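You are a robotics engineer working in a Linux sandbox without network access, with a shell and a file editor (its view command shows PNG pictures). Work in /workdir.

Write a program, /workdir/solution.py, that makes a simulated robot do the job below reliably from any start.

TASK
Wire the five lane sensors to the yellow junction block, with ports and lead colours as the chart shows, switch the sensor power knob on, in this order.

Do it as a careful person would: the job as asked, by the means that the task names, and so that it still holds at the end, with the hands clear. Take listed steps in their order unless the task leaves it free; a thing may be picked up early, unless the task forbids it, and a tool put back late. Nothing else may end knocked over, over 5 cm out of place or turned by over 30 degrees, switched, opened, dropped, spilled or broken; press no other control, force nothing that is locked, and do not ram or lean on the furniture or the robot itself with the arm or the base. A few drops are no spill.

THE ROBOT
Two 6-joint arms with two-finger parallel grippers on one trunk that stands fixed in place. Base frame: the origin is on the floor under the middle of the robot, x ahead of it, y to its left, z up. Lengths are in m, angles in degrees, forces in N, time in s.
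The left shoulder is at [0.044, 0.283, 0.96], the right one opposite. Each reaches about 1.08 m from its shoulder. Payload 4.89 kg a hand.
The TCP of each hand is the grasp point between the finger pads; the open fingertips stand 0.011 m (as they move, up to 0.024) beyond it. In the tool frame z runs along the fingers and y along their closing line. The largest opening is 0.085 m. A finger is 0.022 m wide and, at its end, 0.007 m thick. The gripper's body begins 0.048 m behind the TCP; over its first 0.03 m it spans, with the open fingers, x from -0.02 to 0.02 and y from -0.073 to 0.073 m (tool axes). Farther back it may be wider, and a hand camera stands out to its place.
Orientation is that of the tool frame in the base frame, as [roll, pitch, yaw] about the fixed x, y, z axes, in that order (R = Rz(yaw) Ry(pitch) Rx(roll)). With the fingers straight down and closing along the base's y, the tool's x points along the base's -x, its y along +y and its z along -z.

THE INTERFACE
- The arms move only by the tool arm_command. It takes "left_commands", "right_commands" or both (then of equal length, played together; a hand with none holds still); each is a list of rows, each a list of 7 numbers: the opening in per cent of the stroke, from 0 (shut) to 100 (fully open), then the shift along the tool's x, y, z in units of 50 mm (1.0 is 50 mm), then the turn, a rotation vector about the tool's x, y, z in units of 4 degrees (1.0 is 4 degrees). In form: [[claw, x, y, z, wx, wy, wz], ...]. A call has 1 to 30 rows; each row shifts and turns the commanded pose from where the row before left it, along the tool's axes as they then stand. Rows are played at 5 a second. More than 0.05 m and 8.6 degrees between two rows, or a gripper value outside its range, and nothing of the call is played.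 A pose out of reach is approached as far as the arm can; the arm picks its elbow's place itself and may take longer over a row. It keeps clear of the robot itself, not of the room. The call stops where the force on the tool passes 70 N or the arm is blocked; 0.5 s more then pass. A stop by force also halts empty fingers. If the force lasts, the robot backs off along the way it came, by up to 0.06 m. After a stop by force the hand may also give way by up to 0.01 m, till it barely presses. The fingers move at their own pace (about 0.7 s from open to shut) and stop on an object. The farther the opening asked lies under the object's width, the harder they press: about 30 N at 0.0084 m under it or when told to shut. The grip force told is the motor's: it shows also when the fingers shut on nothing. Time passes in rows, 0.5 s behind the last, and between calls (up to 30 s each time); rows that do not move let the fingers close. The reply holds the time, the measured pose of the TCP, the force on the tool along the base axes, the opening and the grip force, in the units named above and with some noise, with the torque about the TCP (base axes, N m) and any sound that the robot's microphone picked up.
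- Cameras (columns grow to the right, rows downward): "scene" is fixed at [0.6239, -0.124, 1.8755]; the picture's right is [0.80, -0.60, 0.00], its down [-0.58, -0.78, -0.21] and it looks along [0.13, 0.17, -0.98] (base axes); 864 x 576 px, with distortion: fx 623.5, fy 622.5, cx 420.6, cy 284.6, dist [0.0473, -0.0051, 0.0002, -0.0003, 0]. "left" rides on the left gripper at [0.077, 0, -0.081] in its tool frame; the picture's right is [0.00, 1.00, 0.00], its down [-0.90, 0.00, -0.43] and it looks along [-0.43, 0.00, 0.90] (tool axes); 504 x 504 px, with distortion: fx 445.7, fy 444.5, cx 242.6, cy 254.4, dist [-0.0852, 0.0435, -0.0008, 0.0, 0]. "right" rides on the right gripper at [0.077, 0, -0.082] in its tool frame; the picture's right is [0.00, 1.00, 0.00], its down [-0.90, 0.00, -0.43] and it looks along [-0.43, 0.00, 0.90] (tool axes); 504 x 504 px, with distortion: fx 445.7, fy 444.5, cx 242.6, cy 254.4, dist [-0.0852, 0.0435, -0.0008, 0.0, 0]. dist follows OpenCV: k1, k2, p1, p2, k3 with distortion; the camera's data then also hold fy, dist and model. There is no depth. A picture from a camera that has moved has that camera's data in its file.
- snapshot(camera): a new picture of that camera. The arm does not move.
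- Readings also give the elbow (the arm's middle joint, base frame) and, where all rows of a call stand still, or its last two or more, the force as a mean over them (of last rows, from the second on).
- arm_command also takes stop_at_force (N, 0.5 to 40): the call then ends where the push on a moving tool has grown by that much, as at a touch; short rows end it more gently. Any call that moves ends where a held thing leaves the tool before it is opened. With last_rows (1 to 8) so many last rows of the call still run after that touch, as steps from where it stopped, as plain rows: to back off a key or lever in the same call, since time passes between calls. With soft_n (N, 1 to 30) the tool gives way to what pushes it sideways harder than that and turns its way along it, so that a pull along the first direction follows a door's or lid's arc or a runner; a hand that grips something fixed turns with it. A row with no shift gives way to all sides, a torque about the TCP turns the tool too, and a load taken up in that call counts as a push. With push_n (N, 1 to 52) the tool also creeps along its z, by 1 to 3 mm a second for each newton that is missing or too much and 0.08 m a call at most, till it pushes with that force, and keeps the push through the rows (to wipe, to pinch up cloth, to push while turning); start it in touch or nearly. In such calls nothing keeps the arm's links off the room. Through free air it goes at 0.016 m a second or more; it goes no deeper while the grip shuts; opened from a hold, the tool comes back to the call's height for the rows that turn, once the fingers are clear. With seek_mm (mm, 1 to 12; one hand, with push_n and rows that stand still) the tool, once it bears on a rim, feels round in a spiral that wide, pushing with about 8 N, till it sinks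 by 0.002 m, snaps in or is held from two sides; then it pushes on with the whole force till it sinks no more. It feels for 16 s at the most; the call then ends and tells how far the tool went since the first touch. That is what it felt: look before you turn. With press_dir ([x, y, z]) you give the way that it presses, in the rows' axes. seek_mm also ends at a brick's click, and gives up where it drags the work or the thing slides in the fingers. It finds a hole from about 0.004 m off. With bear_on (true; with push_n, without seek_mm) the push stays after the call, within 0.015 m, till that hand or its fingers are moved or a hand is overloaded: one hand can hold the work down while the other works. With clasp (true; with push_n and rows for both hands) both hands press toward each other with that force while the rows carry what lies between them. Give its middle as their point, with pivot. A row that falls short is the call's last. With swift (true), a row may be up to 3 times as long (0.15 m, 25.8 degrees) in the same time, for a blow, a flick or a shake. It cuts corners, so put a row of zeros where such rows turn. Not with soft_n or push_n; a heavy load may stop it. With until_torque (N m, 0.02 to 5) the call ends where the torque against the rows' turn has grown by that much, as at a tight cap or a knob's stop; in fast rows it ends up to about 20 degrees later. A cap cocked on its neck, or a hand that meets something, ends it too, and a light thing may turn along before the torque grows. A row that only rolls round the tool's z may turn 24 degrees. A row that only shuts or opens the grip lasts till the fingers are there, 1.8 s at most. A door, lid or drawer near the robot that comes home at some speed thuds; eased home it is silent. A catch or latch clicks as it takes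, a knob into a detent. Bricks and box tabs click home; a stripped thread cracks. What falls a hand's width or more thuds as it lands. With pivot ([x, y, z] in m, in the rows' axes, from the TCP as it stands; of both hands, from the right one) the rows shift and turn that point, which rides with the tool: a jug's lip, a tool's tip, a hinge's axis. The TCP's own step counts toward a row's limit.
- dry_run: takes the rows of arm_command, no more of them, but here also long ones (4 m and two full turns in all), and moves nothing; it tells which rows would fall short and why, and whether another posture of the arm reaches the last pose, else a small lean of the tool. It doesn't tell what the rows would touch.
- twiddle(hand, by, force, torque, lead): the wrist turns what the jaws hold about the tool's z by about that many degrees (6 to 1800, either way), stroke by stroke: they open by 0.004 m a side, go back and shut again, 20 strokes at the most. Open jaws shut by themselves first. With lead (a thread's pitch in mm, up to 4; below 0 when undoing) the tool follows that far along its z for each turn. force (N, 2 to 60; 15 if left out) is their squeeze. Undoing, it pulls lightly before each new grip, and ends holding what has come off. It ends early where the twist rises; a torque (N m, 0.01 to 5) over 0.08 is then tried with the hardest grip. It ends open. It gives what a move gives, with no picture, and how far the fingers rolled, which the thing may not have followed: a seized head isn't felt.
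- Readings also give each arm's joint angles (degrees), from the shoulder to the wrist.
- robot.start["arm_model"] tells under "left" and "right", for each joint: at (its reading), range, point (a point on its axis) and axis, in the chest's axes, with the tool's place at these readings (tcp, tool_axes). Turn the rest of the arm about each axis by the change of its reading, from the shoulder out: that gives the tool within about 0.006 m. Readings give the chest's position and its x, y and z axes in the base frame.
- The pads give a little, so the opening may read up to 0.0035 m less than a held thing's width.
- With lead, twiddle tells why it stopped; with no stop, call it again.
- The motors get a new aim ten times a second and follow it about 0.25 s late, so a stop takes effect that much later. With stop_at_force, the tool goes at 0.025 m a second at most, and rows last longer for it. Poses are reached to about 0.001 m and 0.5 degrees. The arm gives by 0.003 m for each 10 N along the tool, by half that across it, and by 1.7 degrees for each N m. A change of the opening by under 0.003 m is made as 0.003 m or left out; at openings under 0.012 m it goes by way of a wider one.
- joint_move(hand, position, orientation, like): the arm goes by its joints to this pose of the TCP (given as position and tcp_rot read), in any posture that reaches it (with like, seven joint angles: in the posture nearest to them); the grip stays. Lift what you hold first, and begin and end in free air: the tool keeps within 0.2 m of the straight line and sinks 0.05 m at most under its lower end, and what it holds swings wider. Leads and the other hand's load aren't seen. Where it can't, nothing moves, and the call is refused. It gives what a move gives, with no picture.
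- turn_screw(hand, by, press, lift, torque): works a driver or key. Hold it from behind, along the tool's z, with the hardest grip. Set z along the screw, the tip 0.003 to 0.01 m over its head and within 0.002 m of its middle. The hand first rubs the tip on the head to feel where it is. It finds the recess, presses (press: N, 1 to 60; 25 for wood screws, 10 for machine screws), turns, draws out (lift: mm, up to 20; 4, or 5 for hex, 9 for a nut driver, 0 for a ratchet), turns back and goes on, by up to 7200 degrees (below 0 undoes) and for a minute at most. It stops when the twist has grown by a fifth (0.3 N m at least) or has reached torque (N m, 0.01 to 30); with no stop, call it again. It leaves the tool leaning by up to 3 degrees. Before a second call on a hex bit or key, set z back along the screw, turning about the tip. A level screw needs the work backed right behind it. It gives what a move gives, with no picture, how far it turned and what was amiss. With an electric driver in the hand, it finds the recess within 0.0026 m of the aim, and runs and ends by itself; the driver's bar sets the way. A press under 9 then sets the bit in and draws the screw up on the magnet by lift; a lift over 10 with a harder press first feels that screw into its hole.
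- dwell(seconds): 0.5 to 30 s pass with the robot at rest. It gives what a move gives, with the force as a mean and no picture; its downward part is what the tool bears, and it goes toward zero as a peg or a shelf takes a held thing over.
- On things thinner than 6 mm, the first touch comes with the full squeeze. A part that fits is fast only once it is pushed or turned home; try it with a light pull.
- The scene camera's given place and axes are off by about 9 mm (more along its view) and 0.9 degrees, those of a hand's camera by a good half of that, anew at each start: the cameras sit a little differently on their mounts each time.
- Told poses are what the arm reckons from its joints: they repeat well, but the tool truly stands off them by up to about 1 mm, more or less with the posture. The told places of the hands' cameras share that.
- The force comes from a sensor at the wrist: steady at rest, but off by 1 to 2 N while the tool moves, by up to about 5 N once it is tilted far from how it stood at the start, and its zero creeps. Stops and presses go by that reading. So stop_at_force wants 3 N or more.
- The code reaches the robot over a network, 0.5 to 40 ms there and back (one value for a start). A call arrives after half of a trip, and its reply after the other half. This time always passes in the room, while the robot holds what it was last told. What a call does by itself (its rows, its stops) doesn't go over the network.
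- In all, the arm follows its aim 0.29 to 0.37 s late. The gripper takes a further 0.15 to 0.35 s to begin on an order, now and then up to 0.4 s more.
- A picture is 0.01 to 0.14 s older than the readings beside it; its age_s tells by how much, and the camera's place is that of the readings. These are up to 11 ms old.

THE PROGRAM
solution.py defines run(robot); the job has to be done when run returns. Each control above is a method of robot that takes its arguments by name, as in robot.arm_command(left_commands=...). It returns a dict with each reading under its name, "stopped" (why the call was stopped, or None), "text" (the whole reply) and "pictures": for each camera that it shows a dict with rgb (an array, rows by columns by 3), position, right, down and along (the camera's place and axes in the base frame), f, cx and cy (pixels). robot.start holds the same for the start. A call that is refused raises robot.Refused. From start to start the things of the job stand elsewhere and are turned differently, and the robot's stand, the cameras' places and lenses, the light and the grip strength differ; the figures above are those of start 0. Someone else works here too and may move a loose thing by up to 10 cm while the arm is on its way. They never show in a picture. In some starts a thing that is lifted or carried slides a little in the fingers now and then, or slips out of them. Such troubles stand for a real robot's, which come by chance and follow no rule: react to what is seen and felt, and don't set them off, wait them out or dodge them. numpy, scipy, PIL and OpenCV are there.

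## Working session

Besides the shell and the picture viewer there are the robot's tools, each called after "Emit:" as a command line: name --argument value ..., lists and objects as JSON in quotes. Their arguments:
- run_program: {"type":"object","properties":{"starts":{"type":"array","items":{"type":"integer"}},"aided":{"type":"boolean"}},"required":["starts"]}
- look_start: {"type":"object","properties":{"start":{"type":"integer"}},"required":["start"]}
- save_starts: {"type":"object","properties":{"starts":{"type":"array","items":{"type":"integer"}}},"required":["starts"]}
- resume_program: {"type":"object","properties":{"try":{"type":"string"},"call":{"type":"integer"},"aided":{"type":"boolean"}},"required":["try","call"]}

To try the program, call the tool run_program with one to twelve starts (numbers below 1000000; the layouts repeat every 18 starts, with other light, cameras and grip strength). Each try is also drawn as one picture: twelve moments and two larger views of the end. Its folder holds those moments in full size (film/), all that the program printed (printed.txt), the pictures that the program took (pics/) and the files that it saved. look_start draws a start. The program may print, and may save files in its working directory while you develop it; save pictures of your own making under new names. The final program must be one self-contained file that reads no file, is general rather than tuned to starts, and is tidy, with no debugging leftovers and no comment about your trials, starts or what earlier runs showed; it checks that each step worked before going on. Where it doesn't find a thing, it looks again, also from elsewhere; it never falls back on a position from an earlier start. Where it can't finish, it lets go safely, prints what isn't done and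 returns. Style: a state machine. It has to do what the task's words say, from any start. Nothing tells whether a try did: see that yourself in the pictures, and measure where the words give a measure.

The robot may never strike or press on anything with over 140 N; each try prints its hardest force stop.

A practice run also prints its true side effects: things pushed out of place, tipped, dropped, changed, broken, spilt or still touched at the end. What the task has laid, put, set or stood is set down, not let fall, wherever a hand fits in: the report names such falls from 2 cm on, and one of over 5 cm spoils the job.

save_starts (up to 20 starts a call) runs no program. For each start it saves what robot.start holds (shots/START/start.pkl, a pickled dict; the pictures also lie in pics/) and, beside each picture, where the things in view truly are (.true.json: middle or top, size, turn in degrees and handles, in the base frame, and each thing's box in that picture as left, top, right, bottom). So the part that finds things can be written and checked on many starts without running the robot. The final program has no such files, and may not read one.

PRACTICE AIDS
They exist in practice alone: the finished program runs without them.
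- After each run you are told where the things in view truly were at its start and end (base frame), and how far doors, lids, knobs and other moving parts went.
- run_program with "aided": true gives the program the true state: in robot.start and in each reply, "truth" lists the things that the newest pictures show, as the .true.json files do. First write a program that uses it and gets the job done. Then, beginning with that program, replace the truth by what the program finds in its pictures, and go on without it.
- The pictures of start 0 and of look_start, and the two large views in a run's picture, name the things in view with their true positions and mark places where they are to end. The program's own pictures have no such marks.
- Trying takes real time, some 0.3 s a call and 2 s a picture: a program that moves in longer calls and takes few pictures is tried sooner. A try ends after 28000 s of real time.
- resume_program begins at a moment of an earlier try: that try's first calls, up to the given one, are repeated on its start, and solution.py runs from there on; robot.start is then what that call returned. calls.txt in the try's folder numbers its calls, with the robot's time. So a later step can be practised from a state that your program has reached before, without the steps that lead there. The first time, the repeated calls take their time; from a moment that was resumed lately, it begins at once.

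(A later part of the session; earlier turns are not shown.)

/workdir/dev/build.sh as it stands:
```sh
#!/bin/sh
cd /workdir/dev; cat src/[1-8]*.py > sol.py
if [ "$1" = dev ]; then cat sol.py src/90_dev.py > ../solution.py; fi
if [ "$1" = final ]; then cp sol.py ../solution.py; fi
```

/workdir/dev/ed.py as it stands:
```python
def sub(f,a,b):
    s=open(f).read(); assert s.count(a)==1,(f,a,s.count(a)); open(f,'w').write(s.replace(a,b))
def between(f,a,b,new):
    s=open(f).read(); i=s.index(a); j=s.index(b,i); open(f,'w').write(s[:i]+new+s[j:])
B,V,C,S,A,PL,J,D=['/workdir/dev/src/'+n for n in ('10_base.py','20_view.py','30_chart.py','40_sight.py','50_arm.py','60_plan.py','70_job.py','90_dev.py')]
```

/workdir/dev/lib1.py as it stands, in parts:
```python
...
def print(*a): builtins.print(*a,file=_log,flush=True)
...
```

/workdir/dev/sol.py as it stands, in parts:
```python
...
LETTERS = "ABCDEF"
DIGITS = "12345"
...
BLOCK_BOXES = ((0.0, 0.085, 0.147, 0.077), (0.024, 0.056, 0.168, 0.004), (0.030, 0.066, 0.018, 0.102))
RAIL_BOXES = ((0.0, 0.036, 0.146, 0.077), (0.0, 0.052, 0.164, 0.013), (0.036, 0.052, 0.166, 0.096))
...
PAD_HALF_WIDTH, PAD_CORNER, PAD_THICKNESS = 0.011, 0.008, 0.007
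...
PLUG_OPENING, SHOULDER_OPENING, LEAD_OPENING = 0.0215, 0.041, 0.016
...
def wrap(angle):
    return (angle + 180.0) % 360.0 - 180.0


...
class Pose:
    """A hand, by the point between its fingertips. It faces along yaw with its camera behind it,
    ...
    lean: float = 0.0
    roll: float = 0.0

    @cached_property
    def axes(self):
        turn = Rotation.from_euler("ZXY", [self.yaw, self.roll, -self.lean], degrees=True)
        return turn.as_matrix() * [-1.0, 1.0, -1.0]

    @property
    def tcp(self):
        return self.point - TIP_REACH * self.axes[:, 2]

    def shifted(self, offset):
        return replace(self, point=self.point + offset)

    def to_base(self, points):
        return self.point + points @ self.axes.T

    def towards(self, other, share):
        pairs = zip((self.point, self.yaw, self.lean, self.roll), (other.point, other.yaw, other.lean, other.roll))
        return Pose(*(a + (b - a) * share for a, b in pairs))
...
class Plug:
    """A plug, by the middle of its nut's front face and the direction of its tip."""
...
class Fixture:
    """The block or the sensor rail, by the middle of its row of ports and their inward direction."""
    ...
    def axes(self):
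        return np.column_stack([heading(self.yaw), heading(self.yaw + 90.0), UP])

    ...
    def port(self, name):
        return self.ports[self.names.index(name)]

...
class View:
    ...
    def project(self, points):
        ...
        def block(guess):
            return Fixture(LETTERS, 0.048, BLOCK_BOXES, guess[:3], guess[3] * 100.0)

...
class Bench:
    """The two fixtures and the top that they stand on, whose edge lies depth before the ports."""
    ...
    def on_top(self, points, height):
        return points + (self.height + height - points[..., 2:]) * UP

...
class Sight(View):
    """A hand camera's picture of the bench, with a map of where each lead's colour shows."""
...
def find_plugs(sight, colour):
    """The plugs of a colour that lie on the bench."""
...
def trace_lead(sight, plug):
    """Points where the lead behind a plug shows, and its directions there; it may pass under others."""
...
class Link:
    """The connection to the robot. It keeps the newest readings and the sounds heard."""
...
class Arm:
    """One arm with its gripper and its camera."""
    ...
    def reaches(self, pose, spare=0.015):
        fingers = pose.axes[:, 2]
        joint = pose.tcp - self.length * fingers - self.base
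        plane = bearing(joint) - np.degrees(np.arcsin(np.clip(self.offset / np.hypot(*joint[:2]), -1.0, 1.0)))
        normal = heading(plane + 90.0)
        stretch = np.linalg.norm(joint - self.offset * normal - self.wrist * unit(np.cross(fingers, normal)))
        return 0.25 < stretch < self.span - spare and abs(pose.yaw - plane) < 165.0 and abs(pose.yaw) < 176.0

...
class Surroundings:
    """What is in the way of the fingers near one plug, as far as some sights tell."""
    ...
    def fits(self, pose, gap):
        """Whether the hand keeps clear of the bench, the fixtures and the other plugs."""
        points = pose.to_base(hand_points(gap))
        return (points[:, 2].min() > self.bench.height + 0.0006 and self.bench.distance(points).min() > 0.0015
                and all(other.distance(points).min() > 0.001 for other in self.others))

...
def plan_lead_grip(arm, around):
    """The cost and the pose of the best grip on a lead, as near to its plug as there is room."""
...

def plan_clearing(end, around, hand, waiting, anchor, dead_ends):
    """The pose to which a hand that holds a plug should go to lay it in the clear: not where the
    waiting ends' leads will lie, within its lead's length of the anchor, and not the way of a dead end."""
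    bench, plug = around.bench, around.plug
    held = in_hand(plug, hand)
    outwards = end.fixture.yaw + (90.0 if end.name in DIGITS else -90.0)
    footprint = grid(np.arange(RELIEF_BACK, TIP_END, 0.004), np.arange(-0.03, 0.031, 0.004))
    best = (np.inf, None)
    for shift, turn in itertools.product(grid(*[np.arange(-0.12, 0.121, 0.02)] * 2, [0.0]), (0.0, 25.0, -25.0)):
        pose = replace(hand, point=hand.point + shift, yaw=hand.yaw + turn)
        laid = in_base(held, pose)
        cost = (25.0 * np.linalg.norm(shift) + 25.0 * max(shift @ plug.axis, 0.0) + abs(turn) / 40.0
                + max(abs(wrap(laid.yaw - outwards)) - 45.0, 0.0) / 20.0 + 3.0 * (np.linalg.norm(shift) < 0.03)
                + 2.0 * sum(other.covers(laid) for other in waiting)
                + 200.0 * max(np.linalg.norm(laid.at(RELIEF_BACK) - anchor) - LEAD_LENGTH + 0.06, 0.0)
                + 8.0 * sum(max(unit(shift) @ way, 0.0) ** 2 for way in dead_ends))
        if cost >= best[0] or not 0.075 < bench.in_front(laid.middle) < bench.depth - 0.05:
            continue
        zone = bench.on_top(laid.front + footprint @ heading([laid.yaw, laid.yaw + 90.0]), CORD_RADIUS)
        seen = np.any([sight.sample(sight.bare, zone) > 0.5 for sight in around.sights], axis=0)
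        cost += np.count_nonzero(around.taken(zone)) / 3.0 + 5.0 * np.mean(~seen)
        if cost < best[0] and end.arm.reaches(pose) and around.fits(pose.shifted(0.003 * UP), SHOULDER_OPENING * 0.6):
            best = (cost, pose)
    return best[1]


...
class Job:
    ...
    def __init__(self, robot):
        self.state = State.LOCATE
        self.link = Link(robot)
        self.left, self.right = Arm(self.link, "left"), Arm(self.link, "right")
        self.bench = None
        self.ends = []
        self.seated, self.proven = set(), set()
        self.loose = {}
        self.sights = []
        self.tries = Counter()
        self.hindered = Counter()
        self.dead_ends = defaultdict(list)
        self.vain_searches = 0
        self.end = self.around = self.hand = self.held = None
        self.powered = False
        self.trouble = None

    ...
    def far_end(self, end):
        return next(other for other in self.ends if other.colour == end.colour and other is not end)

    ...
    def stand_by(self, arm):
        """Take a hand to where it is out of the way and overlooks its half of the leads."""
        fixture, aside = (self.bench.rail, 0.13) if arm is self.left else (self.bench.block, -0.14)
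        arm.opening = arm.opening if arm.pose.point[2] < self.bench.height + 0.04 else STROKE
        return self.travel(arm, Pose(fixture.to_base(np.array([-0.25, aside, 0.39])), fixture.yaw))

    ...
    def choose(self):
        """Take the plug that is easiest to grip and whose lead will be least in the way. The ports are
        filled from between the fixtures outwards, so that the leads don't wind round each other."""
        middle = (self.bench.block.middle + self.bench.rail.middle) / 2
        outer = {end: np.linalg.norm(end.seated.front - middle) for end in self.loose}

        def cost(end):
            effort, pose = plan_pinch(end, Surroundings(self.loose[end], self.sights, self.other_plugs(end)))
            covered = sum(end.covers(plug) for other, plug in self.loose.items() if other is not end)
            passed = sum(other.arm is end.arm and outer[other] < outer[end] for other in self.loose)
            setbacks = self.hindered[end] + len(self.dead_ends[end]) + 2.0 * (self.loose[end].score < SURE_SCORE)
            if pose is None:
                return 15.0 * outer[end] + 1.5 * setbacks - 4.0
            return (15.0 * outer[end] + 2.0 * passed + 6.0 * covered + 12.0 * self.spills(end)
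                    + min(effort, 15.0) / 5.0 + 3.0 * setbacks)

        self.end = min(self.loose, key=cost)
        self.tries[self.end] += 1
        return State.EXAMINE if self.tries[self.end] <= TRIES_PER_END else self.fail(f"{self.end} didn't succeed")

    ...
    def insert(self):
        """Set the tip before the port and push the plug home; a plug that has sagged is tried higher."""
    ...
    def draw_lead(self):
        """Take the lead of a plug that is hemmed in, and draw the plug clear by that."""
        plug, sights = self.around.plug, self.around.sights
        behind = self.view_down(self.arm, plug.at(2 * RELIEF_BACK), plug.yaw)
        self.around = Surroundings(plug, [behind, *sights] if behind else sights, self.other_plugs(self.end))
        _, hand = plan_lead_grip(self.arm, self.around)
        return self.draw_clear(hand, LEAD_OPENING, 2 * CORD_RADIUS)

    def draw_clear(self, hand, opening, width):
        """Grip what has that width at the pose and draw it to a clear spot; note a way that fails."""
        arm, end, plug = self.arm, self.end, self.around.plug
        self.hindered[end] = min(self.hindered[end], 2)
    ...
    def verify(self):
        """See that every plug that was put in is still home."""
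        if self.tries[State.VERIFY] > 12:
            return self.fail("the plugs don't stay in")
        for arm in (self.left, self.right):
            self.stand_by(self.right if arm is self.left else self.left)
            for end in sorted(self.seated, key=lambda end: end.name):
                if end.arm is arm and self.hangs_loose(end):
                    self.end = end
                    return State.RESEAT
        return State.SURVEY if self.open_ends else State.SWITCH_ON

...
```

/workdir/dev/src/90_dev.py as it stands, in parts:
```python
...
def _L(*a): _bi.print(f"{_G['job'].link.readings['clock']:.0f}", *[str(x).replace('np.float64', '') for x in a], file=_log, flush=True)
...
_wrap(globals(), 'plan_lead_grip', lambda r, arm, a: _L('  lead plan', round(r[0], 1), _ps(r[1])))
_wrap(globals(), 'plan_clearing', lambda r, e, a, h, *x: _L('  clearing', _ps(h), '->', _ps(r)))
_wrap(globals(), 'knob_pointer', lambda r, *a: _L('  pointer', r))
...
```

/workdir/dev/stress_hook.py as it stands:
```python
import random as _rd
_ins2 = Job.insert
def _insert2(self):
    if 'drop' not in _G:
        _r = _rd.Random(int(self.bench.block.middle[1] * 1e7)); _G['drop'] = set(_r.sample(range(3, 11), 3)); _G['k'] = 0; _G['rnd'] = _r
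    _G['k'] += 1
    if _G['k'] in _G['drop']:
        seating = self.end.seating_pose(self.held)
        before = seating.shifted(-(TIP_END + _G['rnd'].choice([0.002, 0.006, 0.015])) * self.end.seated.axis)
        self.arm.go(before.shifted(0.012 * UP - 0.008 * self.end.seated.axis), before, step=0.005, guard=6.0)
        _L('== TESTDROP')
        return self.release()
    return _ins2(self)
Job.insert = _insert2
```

```bash
cd /workdir; python dev/seq.py 032; awk '/TESTDROP/{n++} n>=1' runs/032_start4/log.txt | grep -v ' pic \| loose ' | grep -A400 'green B' | cut -c1-170 | awk 'NR<=110'
```

```text
032_start0 808 END cpu 43 |  A:.DRAW(g31.9) 5:pci A:pci B:pc F:.DRAW(g31.9) F:.DRAW(g31.9) B:pci 4:pci C:pc C:pci 3:pc 3:pcis 2:pcis E:pci F:pci 1:pci VERIFY K K
032_start1 772 END cpu 42 |  A:.DRAW(g32.0) 3:.DRAW!g(g32.0) 5:pci A:pci B:pci 4:pci 3:pc 3:pci E:p!g!dci F:pci 2:pc 2:pc 2:pci 1:pci C:pci VERIFY K K
032_start2 713 END cpu 34 |  5:pci A:pci B:pci C:pci 4:pc 4:pci 3:pci 2:pc 2:pci E:pc E:pci F:pcis 1:pci VERIFY K K
032_start4 872 END cpu 69 |  A:.DRAW(g32.0) 5:pci 4:pci 3:pci A:p!g!dc A:pci B:pc B:.DRAW.LEAD B:.DRAW.LEAD B:.DRAW.LEAD 2:pci 1:pci C:.DRAW(g32.0) B:.DRAW.LEAD B:.DRAW.LEAD E:pci B:.DRAW.LEAD B:.DRAW.LEAD C:pc F:pci C:pci B:.DRAW.LEAD B:.DRAW.LEAD B:.DRAW.LEAD B:.DRAW.LEAD B:.DRAW.LEAD B:.DRAW.LEAD B:.DRAW.LEAD B:.DRAW.LEAD B:.DRAW.LEAD B:.DRAW.LEAD GIVEUP
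032_start5 737 END cpu 42 |  A:.DRAW(g32.0) 5:pci A:pci B:pc B:pci 4:pc 4:pci C:pci E:pci 3:pci 2:pc 2:pci F:pci 1:pci VERIFY K K
032_start6 712 END cpu 31 |  5:pci 4:pci 3:pc A:pci B:pci 3:pc 3:pcir E:pcis F:pc F:pcis 2:pci 1:pci C:pci VERIFY K K
032_start7 885 END cpu 40 |  5:p!g!dci A:pci B:pc C:.DRAW(g31.8) B:pcirsrrsr.LAY!g C:pci 4:pc 4:pcis B:pc 2:pci 3:pci 1:pci F:pcis B:pci E:pci VERIFY K K
032_start8 760 END cpu 36 |  5:pci 4:pci 3:pci F:.DRAW(g23.1) A:pci B:pci C:pc C:pci F:.DRAW(g32.1) 2:pci E:pc E:pc E:pci 1:pci F:pci VERIFY K K
032_start9 730 END cpu 45 |  5:pci 4:pci A:pc A:pci B:pci C:pci E:pc 3:pc 3:pci 2:pci 1:pci E:pci F:pci VERIFY K K
032_start10 851 END cpu 35 |  A:pci B:pci C:pc C:pcirsrrsr.LAY!g 4:pci 5:pci 3:pc!g 3:pc 3:pci 2:pc 2:pci 1:pci C:pci E:pcis F:pci VERIFY K K
032_start11 708 END cpu 35 |  2:.DRAW(g31.9) 5:pci A:pci B:pci C:pc C:pci 3:pci 2:pci 1:pc 1:pci E:pc E:pci F:pci 4:pci VERIFY K K
032_start12 710 END cpu 30 |  5:pci A:pci B:pc 4:pc B:pci C:pci 4:pci 3:pci 2:pc 2:pci E:pci F:pci 1:pci VERIFY K K
315 == EXAMINE green B h0 call 150
322   above <green [ 791.5 -371.5  748.1] y-89 p0 s0.89> 
322   pinch plan B 0.0 ([ 791.5 -369.2  743.2] y-89 l8 r0) along -19.8 depth 4.9 y 0.0 lean 8 crowd 0
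322 == PINCH green B h0 call 152
325   raised <green [ 791.7 -371.6  748.1] y-89 p-0 s0.89> 
325   pinch plan B 0.0 ([ 791.6 -369.3  743.1] y-89 l8 r0) along -19.8 depth 4.9 y -0.0 lean 8 crowd 0
330   descend True [-0.4  0.1  0.1] [0.0, 0.5, 1.0]
332     grip 0.0 gap 0.0148 f 43.8 [0.1, 0.5, 1.1]
332 == CARRY green B h0 call 158
361 == TESTDROP
364 == SURVEY  call 165
368 == CHOOSE  call 168
368     option E 69.1 ([598.6 -86.5 743.1] y-91 l-0 r0) along -25.0 depth 5.0 y -0.0 lean 0 crowd 68
368     option B inf None 
368 == EXAMINE green B h0 call 168
374   above <green [850.6  91.1 748.1] y-51 p0 s0.89> 
374   pinch plan B inf None 
374 == DRAW_PLUG green B h1 call 170
374   shoulder plan inf None
374 == DRAW_LEAD green B h1 call 170
377   lead plan inf None
377 == SURVEY  call 172
380 == CHOOSE  call 175
380     option E 72.9 ([598.9 -90.8 744.5] y-91 l-0 r8) along -20.5 depth 3.6 y -0.0 lean -0 crowd 71
380     option B inf None 
380 == EXAMINE green B h1 call 175
387   above <green [850.6  91.1 748.1] y-51 p0 s0.89> 
387   pinch plan B inf None 
387 == DRAW_PLUG green B h2 call 177
387   shoulder plan inf None
387 == DRAW_LEAD green B h2 call 177
389   lead plan inf None
389 == SURVEY  call 179
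393 == CHOOSE  call 182
393     option E 64.1 ([598.6 -86.3 743.1] y-91 l-0 r0) along -25.0 depth 5.0 y -0.0 lean 0 crowd 63
393     option B inf None 
393 == EXAMINE green B h2 call 182
399   above <green [850.5  91.1 748.1] y-51 p0 s0.89> 
399   pinch plan B inf None 
399 == DRAW_PLUG green B h3 call 184
399   shoulder plan inf None
399 == DRAW_LEAD green B h3 call 184
401   lead plan inf None
401 == SURVEY  call 186
405 == CHOOSE  call 189
405     option E 70.6 ([598.8 -87.2 743.2] y-91 l8 r0) along -24.3 depth 4.9 y 0.0 lean 8 crowd 70
405     option B inf None 
405 == EXAMINE yellow 2 h0 call 189
412   above <yellow [608.2 589.5 748.1] y89 p0 s0.91> 
412   pinch plan 2 0.0 ([608.1 587.2 743.2] y89 l8 r0) along -19.8 depth 4.9 y -0.0 lean 8 crowd 0
412 == PINCH yellow 2 h0 call 191
416   raised <yellow [608.2 589.5 748.1] y89 p-0 s0.92> 
416   pinch plan 2 0.0 ([608.1 587.2 743.1] y89 l8 r0) along -19.8 depth 4.9 y 0.0 lean 8 crowd 0
421   descend True [0.2 0.2 0.4] [-0.3, -0.1, 0.1]
423     grip 0.0 gap 0.0148 f 44.2 [-0.6, 0.0, -0.1]
423 == CARRY yellow 2 h0 call 197
439   hold gap 0.0148 along -19.6 depth 4.5 y 0.0 lean 8  []
439 == INSERT yellow 2 h0 call 201
444     ! left 8.0  ([841.7 449.8 775.7] y0 l8 r0) F [-3.8, -0.3, 1.1] gap 0.0148 None 
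446     ! left 21.0  ([849.3 449.9 776. ] y0 l8 r0) F [-9.8, -1.5, 2.5] gap 0.0148 snap 
448     ! left 2.0  ([849.4 449.9 775.8] y-0 l8 r0) F [-2.3, -2.3, 1.6] gap 0.0148 None 
451 == INSPECT yellow 2 h0 call 207
453   out yellow 2 0.1
453 == SURVEY  call 209
457 == CHOOSE  call 212
457     option E 102.2 ([594.8 -91.9 745.7] y-76 l0 r0) along -17.5 depth 2.4 y -0.0 lean 0 crowd 100
457     option B inf None 
457 == EXAMINE red 1 h0 call 212
463   above <red [652.9 517.7 748.1] y81 p0 s0.89> 
463   pinch plan 1 0.0 ([652.5 515.4 743.2] y81 l8 r0) along -19.8 depth 4.9 y 0.0 lean 8 crowd 0
463 == PINCH red 1 h0 call 214
467   raised <red [652.9 517.7 748.1] y81 p-0 s0.91> 
467   pinch plan 1 0.0 ([652.5 515.4 743.1] y81 l8 r0) along -19.8 depth 4.9 y -0.0 lean 8 crowd 0
472   descend True [ 0.6 -0.4 -0.1] [-0.4, -0.2, 0.2]
474     grip 0.0 gap 0.0148 f 43.6 [-0.5, -0.2, 0.2]
474 == CARRY red 1 h0 call 220
485   hold gap 0.0148 along -20.1 depth 5.0 y 0.0 lean 8  []
485 == INSERT red 1 h0 call 223
491     ! left 8.0  ([841.6 515.2 775.3] y0 l8 r-0) F [-4.7, -0.1, 0.2] gap 0.0148 None 
493     ! left 21.0  ([849.5 514.9 775.5] y-0 l7 r-0) F [-9.7, -1.9, 1.9] gap 0.0148 snap 
494     ! left 2.0  ([849.6 514.8 775.4] y0 l7 r-0) F [-4.1, 0.1, 1.1] gap 0.0148 None 
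498 == INSPECT red 1 h0 call 229
500   out red 1 -0.5
500 == SURVEY  call 231
504 == CHOOSE  call 234
504     option C inf None 
504     option E inf None 
504     option B inf None 
504 == EXAMINE red C h0 call 234
512   above <red [603.  -93.5 748.1] y-92 p0 s0.90> 
512   pinch plan C inf None 
512 == DRAW_PLUG red C h1 call 236
512   shoulder plan 0.0 ([603.  -94.7 749.6] y-2 l0 r-0)
521   descend True [0.3 0.6 0.2] [0.4, 0.5, 0.7]
525     grip 0.0235 gap 0.032 f 33.4 [0.6, 0.3, 3.4]
525   clearing ([603.4 -94.4 750.7] y-2 l0 r-0) -> ([703.4 -94.4 750.7] y-2 l0 r-0)
536 == SURVEY  call 244
539 == CHOOSE  call 247
539     option B inf None 
539 == EXAMINE green B h2 call 247
545   above <green [850.7  90.8 748.1] y-50 p0 s0.89> 
545   pinch plan B inf None 
545 == DRAW_PLUG green B h3 call 249
545   shoulder plan inf None
545 == DRAW_LEAD green B h3 call 249
547   lead plan inf None
547 == SURVEY  call 251
551 == CHOOSE  call 254
551     option B inf None 
551 == EXAMINE green B h2 call 254
```

```bash
cd /workdir; ls runs/032_start4/*.pkl | sed 's/.*\///' | tr '\n' ' ' | cut -c1-2200; cat > dev/t41.py <<'EOF'
import sys,pickle,glob,cv2,numpy as np
sys.path.insert(0,'dev')
from sol import *
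def load(f):
    d=pickle.load(open(f,'rb')); pic=dict(d['pic']); pic['rgb']=cv2.imdecode(d['jpg'],1)
    bm,by,rm,ry,dep=d['bench']
    bench=Bench(Fixture(LETTERS,0.048,BLOCK_BOXES,bm,by),Fixture(DIGITS,0.065,RAIL_BOXES,rm,ry),dep)
    return Sight(pic,d['mount'],Pose(*d['pose']),d['gap'],bench),d
if __name__=='__main__':
    fs=sorted(glob.glob('runs/032_start4/p*_draw_lead_*.pkl'))
    tiles=[]
    for f in (fs[0],fs[-1]):
        n=int(f.split('/')[-1][1:4]); g=glob.glob(f'runs/032_start4/p{n-1:03d}_*.pkl')[0]
        for h in (g,f):
            s,d=load(h); im=np.ascontiguousarray(pickle.load(open(h,'rb')) and cv2.imdecode(d['jpg'],1)[...,::-1])
            p=max(find_plugs(s,'green'),key=lambda p:p.score)
            tr=trace_lead(s,p); print(h,len(tr),p.middle,p.yaw)
            for pt,y in tr:
                cv2.circle(im,tuple(s.project(pt).astype(int).ravel()),2,(255,0,255),-1)
            tiles.append(im)
    cv2.imwrite('dev/v.png',np.vstack([np.hstack(tiles[:2]),np.hstack(tiles[2:])]))
EOF
PYTHONPATH=dev:$PYTHONPATH python dev/t41.py
```

```text
p001_locate_scene.pkl p002_locate_right.pkl p003_locate_right.pkl p004_locate_right.pkl p005_locate_right.pkl p006_locate_right.pkl p007_locate_left.pkl p008_locate_left.pkl p009_locate_left.pkl p010_locate_left.pkl p011_locate_left.pkl p012_read_chart_scene.pkl p013_survey_left.pkl p014_survey_right.pkl p015_examine_right.pkl p016_survey_left.pkl p017_survey_right.pkl p018_examine_left.pkl p019_pinch_left.pkl p020_carry_left.pkl p021_inspect_left.pkl p022_survey_left.pkl p023_survey_right.pkl p024_examine_left.pkl p025_pinch_left.pkl p026_carry_left.pkl p027_inspect_left.pkl p028_survey_left.pkl p029_survey_right.pkl p030_examine_left.pkl p031_pinch_left.pkl p032_carry_left.pkl p033_inspect_left.pkl p034_survey_left.pkl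 p035_survey_right.pkl p036_examine_right.pkl p037_examine_right.pkl p038_pinch_right.pkl p039_survey_left.pkl p040_survey_right.pkl p041_examine_right.pkl p042_pinch_right.pkl p043_carry_right.pkl p044_inspect_right.pkl p045_survey_left.pkl p046_survey_right.pkl p047_examine_right.pkl p048_pinch_right.pkl p049_survey_left.pkl p050_survey_right.pkl p051_examine_right.pkl p052_draw_lead_right.pkl p053_survey_left.pkl p054_survey_right.pkl p055_examine_right.pkl p056_draw_lead_right.pkl p057_survey_left.pkl p058_survey_right.pkl p059_examine_right.pkl p060_draw_lead_right.pkl p061_survey_left.pkl p062_survey_right.pkl p063_examine_left.pkl p064_pinch_left.pkl p065_carry_left.pkl p066_inspect_left.pkl p067_survey_left.pkl p068_survey_right.pkl p069_examine_left.pkl p070_pinch_left.pkl p071_carry_left.pkl p072_inspect_left.pkl p073_survey_left.pkl p074_survey_right.pkl p075_examine_right.pkl p076_survey_left.pkl p077_survey_right.pkl p078_examine_right.pkl p079_draw_lead_right.pkl p080_survey_left.pkl p081_survey_right.pkl p082_examine_right.pkl p083_draw_lead_right.pkl p084_survey_left.pkl p085_survey_right.pkl p086_examine_right.pkl p087_pinch_right.pkl p088_carry_right.pkl p089_inspect_right.pkl p090_survey_left.pkl p091_survey_right.pkl p092_examine_right.pkl p093_draw_lead_right.pkl p094_survey_left.pkl p095_survey_right.pkl p096_examine_right.pkl p097_draw_lead_right.pkl p098_survey_left.pkl p099_survey_right.pkl p100_examine_right.pkl p101_pin
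runs/032_start4/p051_examine_right.pkl 11 [0.84757012 0.0947793  0.74810159] -50.59215222315922
runs/032_start4/p052_draw_lead_right.pkl 21 [0.847746   0.09453965 0.74810148] -50.197340973990386
runs/032_start4/p152_examine_right.pkl 11 [0.8471497  0.09416865 0.74810158] -49.73908189204955
runs/032_start4/p153_draw_lead_right.pkl 21 [0.84749806 0.09414543 0.74810148] -49.360736579473645
```

View /workdir/dev/v.png

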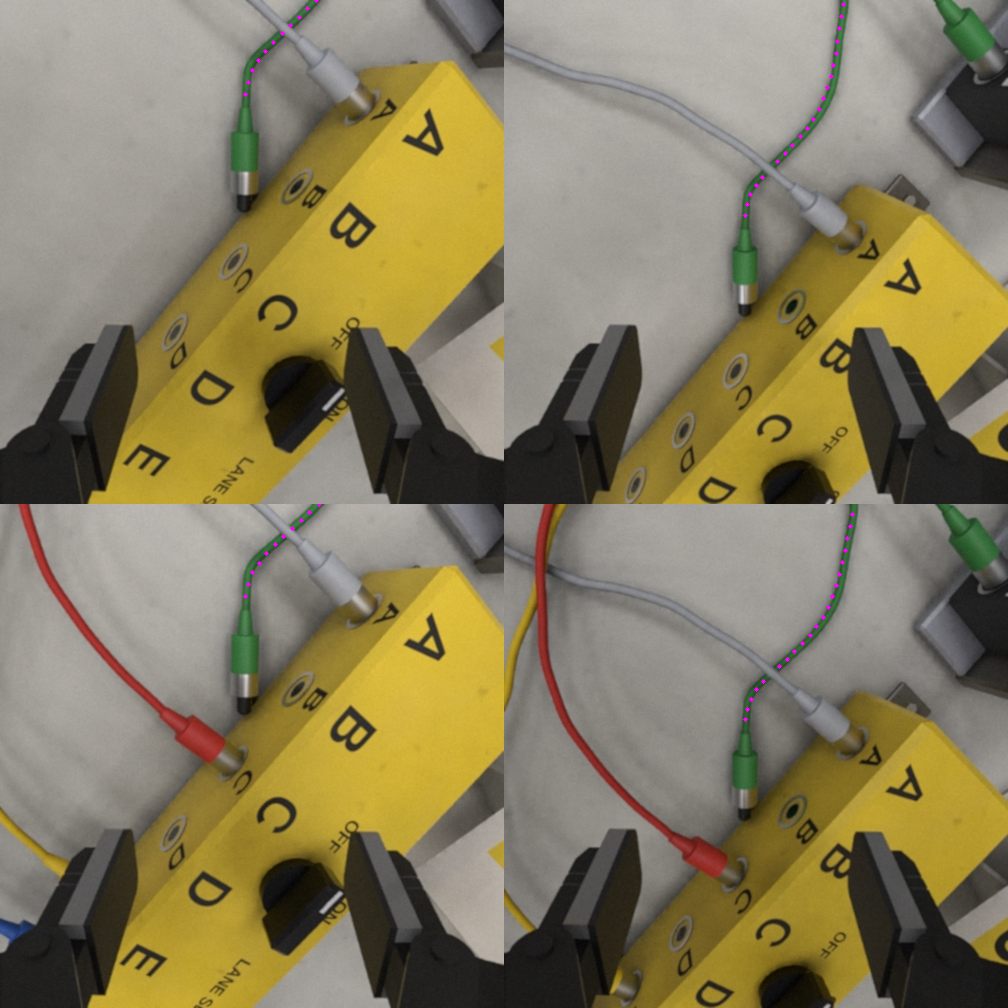

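```bash
cd /workdir; cat > dev/t42.py <<'EOF'
from t41 import *
st=pickle.load(open('shots/0/start.pkl','rb'))
class R: start=st
link=Link(R); L,Rt=Arm(link,'left'),Arm(link,'right')
s,d=load('runs/032_start4/p052_draw_lead_right.pkl'); s0,_=load('runs/032_start4/p051_examine_right.pkl')
p=max(find_plugs(s0,'green'),key=lambda p:p.score)
others=[Plug('grey',s.bench.block.port('A'),s.bench.block.axes[:,0])]+[Plug('x',s.bench.rail.port(n),s.bench.rail.axes[:,0]) for n in '345']
a=Surroundings(p,[s,s0],others)
for k,(pt,yaw) in enumerate(trace_lead(s,p)):
    out=''
    for facing in (yaw,yaw+180):
        for lean in (0,12,-12,24):
            pose=Pose(s.bench.on_top(pt,0.0008+PAD_CORNER*np.sin(np.radians(abs(lean)))),wrap(facing),lean)
            out+=f" {'R' if Rt.reaches(pose) else '-'}{'L' if L.reaches(pose) else '-'}{'f' if a.fits(pose,LEAD_OPENING) else '-'}"
        out+=' |'
    print(k,(pt*1000).round(),round(yaw),out)
EOF
PYTHONPATH=dev:$PYTHONPATH python dev/t42.py
```

```text
0 [830. 118. 745.] 120  -L- -L- -L- --- | -L- -L- -L- -L- |
1 [827. 123. 745.] 117  -L- -L- -L- --- | -L- -L- -L- -L- |
2 [825. 128. 745.] 111  -L- -L- -L- -L- | -L- -L- -L- -L- |
3 [824. 134. 745.] 96  -L- -L- -L- RL- | -L- -L- -L- -L- |
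4 [824. 140. 745.] 90  -L- -L- -L- RL- | -L- -L- -L- -L- |
5 [825. 152. 745.] 87  -L- -L- -L- RL- | -L- -L- -L- -L- |
6 [826. 158. 745.] 84  -L- -L- -L- RL- | -L- -L- -L- -L- |
7 [826. 164. 745.] 84  -L- -L- -L- RL- | -L- -L- -L- -L- |
8 [826. 170. 745.] 87  -L- -L- -L- RL- | -L- -L- -L- -Lf |
9 [826. 176. 745.] 90  -L- -L- -Lf RL- | -L- -Lf -L- -Lf |
10 [826. 182. 745.] 93  -L- -L- -Lf -L- | -L- -Lf -L- -Lf |
11 [825. 188. 745.] 99  -Lf -L- -Lf -L- | -Lf -Lf -L- -L- |
12 [823. 194. 745.] 105  -Lf -L- -Lf -L- | -Lf -Lf -Lf -Lf |
13 [821. 200. 745.] 111  -Lf -L- -Lf -L- | -Lf -Lf -Lf -Lf |
14 [818. 205. 745.] 117  -Lf -L- -Lf -L- | -Lf -Lf -Lf -L- |
15 [815. 210. 745.] 120  -Lf -L- -Lf -L- | -Lf -Lf -Lf -Lf |
16 [812. 215. 745.] 120  -Lf -L- -Lf -L- | -Lf -Lf -Lf -Lf |
17 [809. 220. 745.] 123  -Lf -L- -Lf -L- | -Lf -Lf -Lf -Lf |
18 [806. 225. 745.] 123  -Lf -L- -Lf -L- | -Lf -Lf -Lf -Lf |
19 [802. 230. 745.] 123  -Lf -L- -Lf -L- | -Lf -Lf -Lf -Lf |
20 [799. 235. 745.] 123  -Lf -L- -Lf -L- | -Lf -Lf -Lf -Lf |
```

```bash
cd /workdir; cat > dev/t43.py <<'EOF'
from ed import *
sub(J,'''    @property
    def arm(self):
        return self.end.arm

''','')
sub(J,'self.end = self.around = self.hand = self.held = None','self.end = self.arm = self.around = self.hand = self.held = None')
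sub(J,'''        self.end = min(self.loose, key=cost)
''','''        self.end = min(self.loose, key=cost)
        self.arm = self.end.arm
''')
sub(J,'''                    self.end = end
''','''                    self.end, self.arm = end, arm
''')
sub(J,'''        """Take the lead of a plug that is hemmed in, and draw the plug clear by that."""''',
'''        """Take the lead of a plug that is hemmed in, if need be with the other hand, and draw the plug clear."""''')
sub(J,'''        _, hand = plan_lead_grip(self.arm, self.around)
''','''        _, hand = plan_lead_grip(self.arm, self.around)
        if hand is None:
            self.stand_by(self.arm)
            self.arm = self.far_end(self.end).arm
            _, hand = plan_lead_grip(self.arm, self.around)
''')
sub(J,'plan_clearing(end, around, hand,','plan_clearing(end, self.arm, around, hand,')
sub(PL,'def plan_clearing(end, around, hand,','def plan_clearing(end, arm, around, hand,')
sub(PL,'if cost < best[0] and end.arm.reaches(pose)','if cost < best[0] and arm.reaches(pose)')
sub(D,"lambda r, e, a, h, *x: _L('  clearing'","lambda r, e, arm, a, h, *x: _L('  clearing'")
EOF
PYTHONPATH=dev:$PYTHONPATH python dev/t43.py; sh dev/build.sh dev; echo "032_start4 50" > dev/resume.txt; sed -n 160,170p runs/032_start4/calls.txt | cut -c1-100
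```

```text
160 345.3 s arm_command
161 351.9 s arm_command
162 357.8 s arm_command
163 360.9 s arm_command
164 362.5 s arm_command
165 364.4 s arm_command
166 368.0 s arm_command
167 368.1 s snapshot
168 368.2 s snapshot
169 374.4 s arm_command
170 374.5 s snapshot
```

Emit:
resume_program --try "032_start4" --call 168

```text
start 4: the program ran to its end; ended at 751 s after 185 calls; force stops 0; side effects: none; picture: runs/033_start4/film.png
truly, at the start (base frame, m): yellow lead middle [0.603, 0.247, 0.743]; yellow plug middle [0.609, 0.59, 0.747], turned 5.0 degrees; yellow plug middle [0.597, -0.095, 0.747], turned 4.0 degrees; red lead middle [0.633, 0.167, 0.743]; red plug middle [0.654, 0.521, 0.747], turned 0.0 degrees; red plug middle [0.613, -0.187, 0.747], turned -1.0 degrees; blue lead middle [0.696, 0.228, 0.743]; blue plug middle [0.711, 0.57, 0.747], turned 10.0 degrees; blue plug middle [0.683, -0.114, 0.747], turned 1.0 degrees; green lead middle [0.807, 0.108, 0.743]; green plug middle [0.801, 0.462, 0.747], turned 2.0 degrees; green plug middle [0.813, -0.246, 0.747], turned -179.0 degrees; grey lead middle [0.785, 0.255, 0.744]; grey plug middle [0.761, 0.595, 0.747], turned 5.0 degrees; grey plug middle [0.851, -0.076, 0.747], turned -155.0 degrees; sensor power knob middle [0.918, 0.025, 0.829], turned to 0.0 degrees (shut 0.0, open 90.0)
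truly, at the end (base frame, m): yellow lead middle [0.727, 0.202, 0.759]; yellow plug middle [0.853, 0.45, 0.78], turned 47.0 degrees; yellow plug middle [0.853, -0.047, 0.78], turned -92.0 degrees; red lead middle [0.711, 0.27, 0.756]; red plug middle [0.852, 0.515, 0.78], turned -89.0 degrees; red plug middle [0.853, 0.049, 0.78], turned 96.0 degrees; blue lead middle [0.708, 0.106, 0.754]; blue plug middle [0.853, 0.32, 0.78], turned -69.0 degrees; blue plug middle [0.853, -0.095, 0.78], turned -90.0 degrees; green lead middle [0.724, 0.204, 0.752]; green plug middle [0.852, 0.255, 0.78], turned -47.0 degrees; green plug middle [0.853, 0.097, 0.78], turned -91.0 degrees; grey lead middle [0.689, 0.244, 0.752]; grey plug middle [0.853, 0.385, 0.78], turned -80.0 degrees; grey plug middle [0.853, 0.145, 0.78], turned -87.0 degrees; sensor power knob middle [0.918, 0.025, 0.829], turned to 90.0 degrees (shut 0.0, open 90.0)
truly, parts that move: sensor power knob turns from 0 (shut) to 90 (open) degrees: 0 at the start, 0 to 90 on the way, 90 at the end
All five sensors are wired and the power is on.
```

```bash
cd /workdir; python dev/seq.py 033; grep -v ' pic \| loose ' runs/033_start4/log.txt | cut -c1-170 | head -60
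```

```text
033_start4 751 END cpu 22 |  B:.DRAW.LEAD(g2.7)(g2.7) B:pci C:pci 2:pci E:pci F:pci 1:pci VERIFY K K
369 == SURVEY  call 0
369 == CHOOSE  call 2
369     option E 64.4 ([598.9 -86.5 744.5] y-91 l-0 r8) along -25.0 depth 3.6 y -0.0 lean -0 crowd 62
369     option B inf None 
369 == EXAMINE green B h0 call 2
376   above <green [850.6  91.2 748.1] y-51 p0 s0.89> 
376   pinch plan B inf None 
376 == DRAW_PLUG green B h1 call 4
376   shoulder plan inf None
376 == DRAW_LEAD green B h1 call 4
378   lead plan inf None
382   lead plan 11.0 ([826.  176.2 743.1] y-90 l12 r0)
391   descend True [ 0.2 -0.7  0.1] [-0.7, 0.3, 0.1]
393     grip 0.0 gap 0.0027 f 43.9 [-0.2, 0.2, 0.4]
394     grip 0.0 gap 0.0027 f 43.2 [-0.3, 0.3, 0.7]
394   clearing ([826.1 176.5 742.8] y-90 l12 r-0) -> ([766.1 176.5 742.8] y-90 l12 r-0)
403 == SURVEY  call 15
408 == CHOOSE  call 18
408     option E 64.1 ([598.5 -87.9 743.3] y-91 l16 r0) along -23.6 depth 4.6 y 0.0 lean 16 crowd 63
408     option B 3.0 ([841.7  94.4 745.8] y-41 l16 r8) along -24.3 depth 2.2 y 0.0 lean 16 crowd 0
408 == EXAMINE green B h0 call 18
414   above <green [847.5  89.5 748.1] y-40 p0 s0.89> 
414   pinch plan B 3.0 ([842.5  94.1 745.8] y-40 l16 r8) along -24.3 depth 2.2 y 0.0 lean 16 crowd 0
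414 == PINCH green B h0 call 20
417   raised <green [847.8  89.3 748.1] y-40 p0 s0.90> 
417   pinch plan B 3.0 ([842.8  93.9 745.8] y-40 l16 r8) along -24.3 depth 2.2 y 0.0 lean 16 crowd 0
422   descend True [ 0.3 -0.1  0.4] [-0.3, 0.5, 1.2]
425     grip 0.0 gap 0.0148 f 44.1 [-0.3, 0.5, 1.6]
425 == CARRY green B h0 call 26
430   hold gap 0.0148 along -24.0 depth 1.9 y 0.0 lean 16  []
430 == INSERT green B h0 call 28
436     ! right 8.0  ([839.6  97.5 779. ] y-0 l16 r0) F [-5.8, 1.6, 1.1] gap 0.0148 None 
438     ! right 21.0  ([847.1  97.4 779.3] y-0 l15 r0) F [-17.7, -1.8, 2.8] gap 0.0148 snap 
439     ! right 2.0  ([847.1  97.4 778.9] y0 l16 r0) F [-3.5, -0.6, 0.7] gap 0.0148 None 
442 == INSPECT green B h0 call 34
444   out green B -1.4
444 == SURVEY  call 36
449 == CHOOSE  call 39
449     option E 68.4 ([599.1 -86.3 744.5] y-91 l-0 r8) along -25.0 depth 3.6 y -0.0 lean -0 crowd 66
449 == EXAMINE red C h0 call 39
455   above <red [ 613.1 -187.3  748.1] y-92 p0 s0.90> 
455   pinch plan C 0.0 ([ 613.1 -185.   743.2] y-92 l8 r0) along -19.8 depth 4.9 y -0.0 lean 8 crowd 0
455 == PINCH red C h0 call 41
458   raised <red [ 613.  -187.4  748.1] y-92 p-0 s0.91> 
458   pinch plan C 0.0 ([ 613.1 -185.1  743.1] y-92 l8 r0) along -19.8 depth 4.9 y 0.0 lean 8 crowd 0
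463   descend True [ 0.4 -0.4 -0.2] [-0.1, 0.9, 1.0]
465     grip 0.0 gap 0.0152 f 43.7 [0.0, 0.6, 1.1]
465 == CARRY red C h0 call 47
484   hold gap 0.0152 along -19.4 depth 5.1 y 0.0 lean 8  []
484 == INSERT red C h0 call 51
489     ! right 8.0  ([845.   49.  775.4] y0 l8 r0) F [-4.3, 2.6, 0.1] gap 0.0152 None 
492     ! right 21.0  ([851.9  49.1 775.6] y0 l8 r0) F [-16.9, -1.8, 2.3] gap 0.0152 snap 
493     ! right 2.0  ([852.   49.  775.4] y0 l8 r0) F [-3.5, 3.1, 0.3] gap 0.0148 None 
497 == INSPECT red C h0 call 57
499   out red C -1.7
499 == SURVEY  call 59
502 == CHOOSE  call 62
502 == EXAMINE yellow 2 h0 call 62
509   above <yellow [608.2 589.4 748.1] y89 p0 s0.91> 
509   pinch plan 2 0.0 ([608.2 587.1 743.2] y89 l8 r0) along -19.8 depth 4.9 y 0.0 lean 8 crowd 0
```

View /workdir/runs/033_start4/film.png

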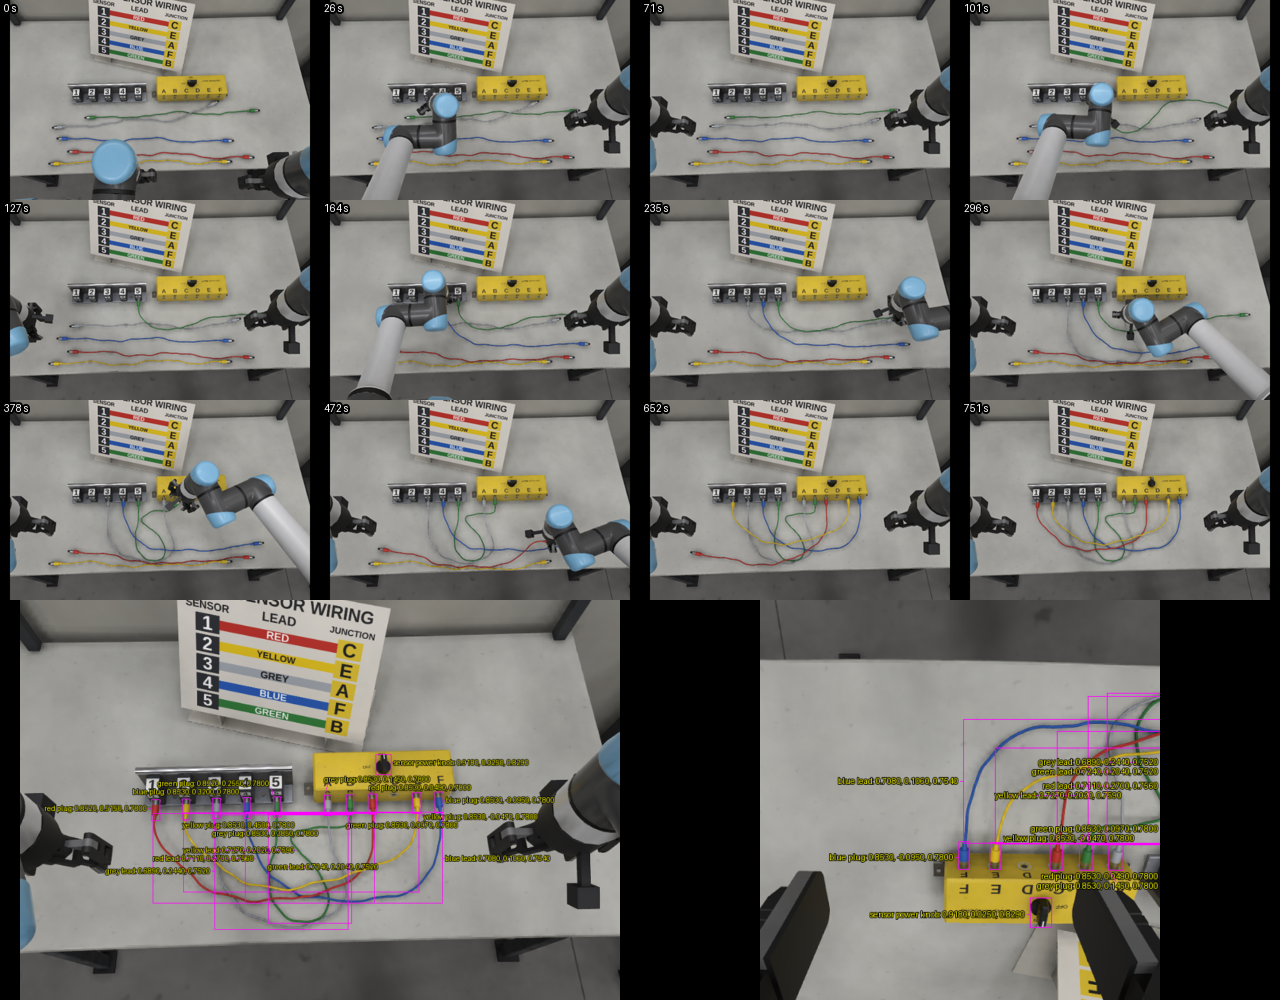

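```bash
cd /workdir; sh dev/build.sh dev; sed -i 's/range(3, 11), 3/range(3, 14), 4/' dev/stress_hook.py; cat dev/stress_hook.py >> solution.py
```

```text
(no output)
```

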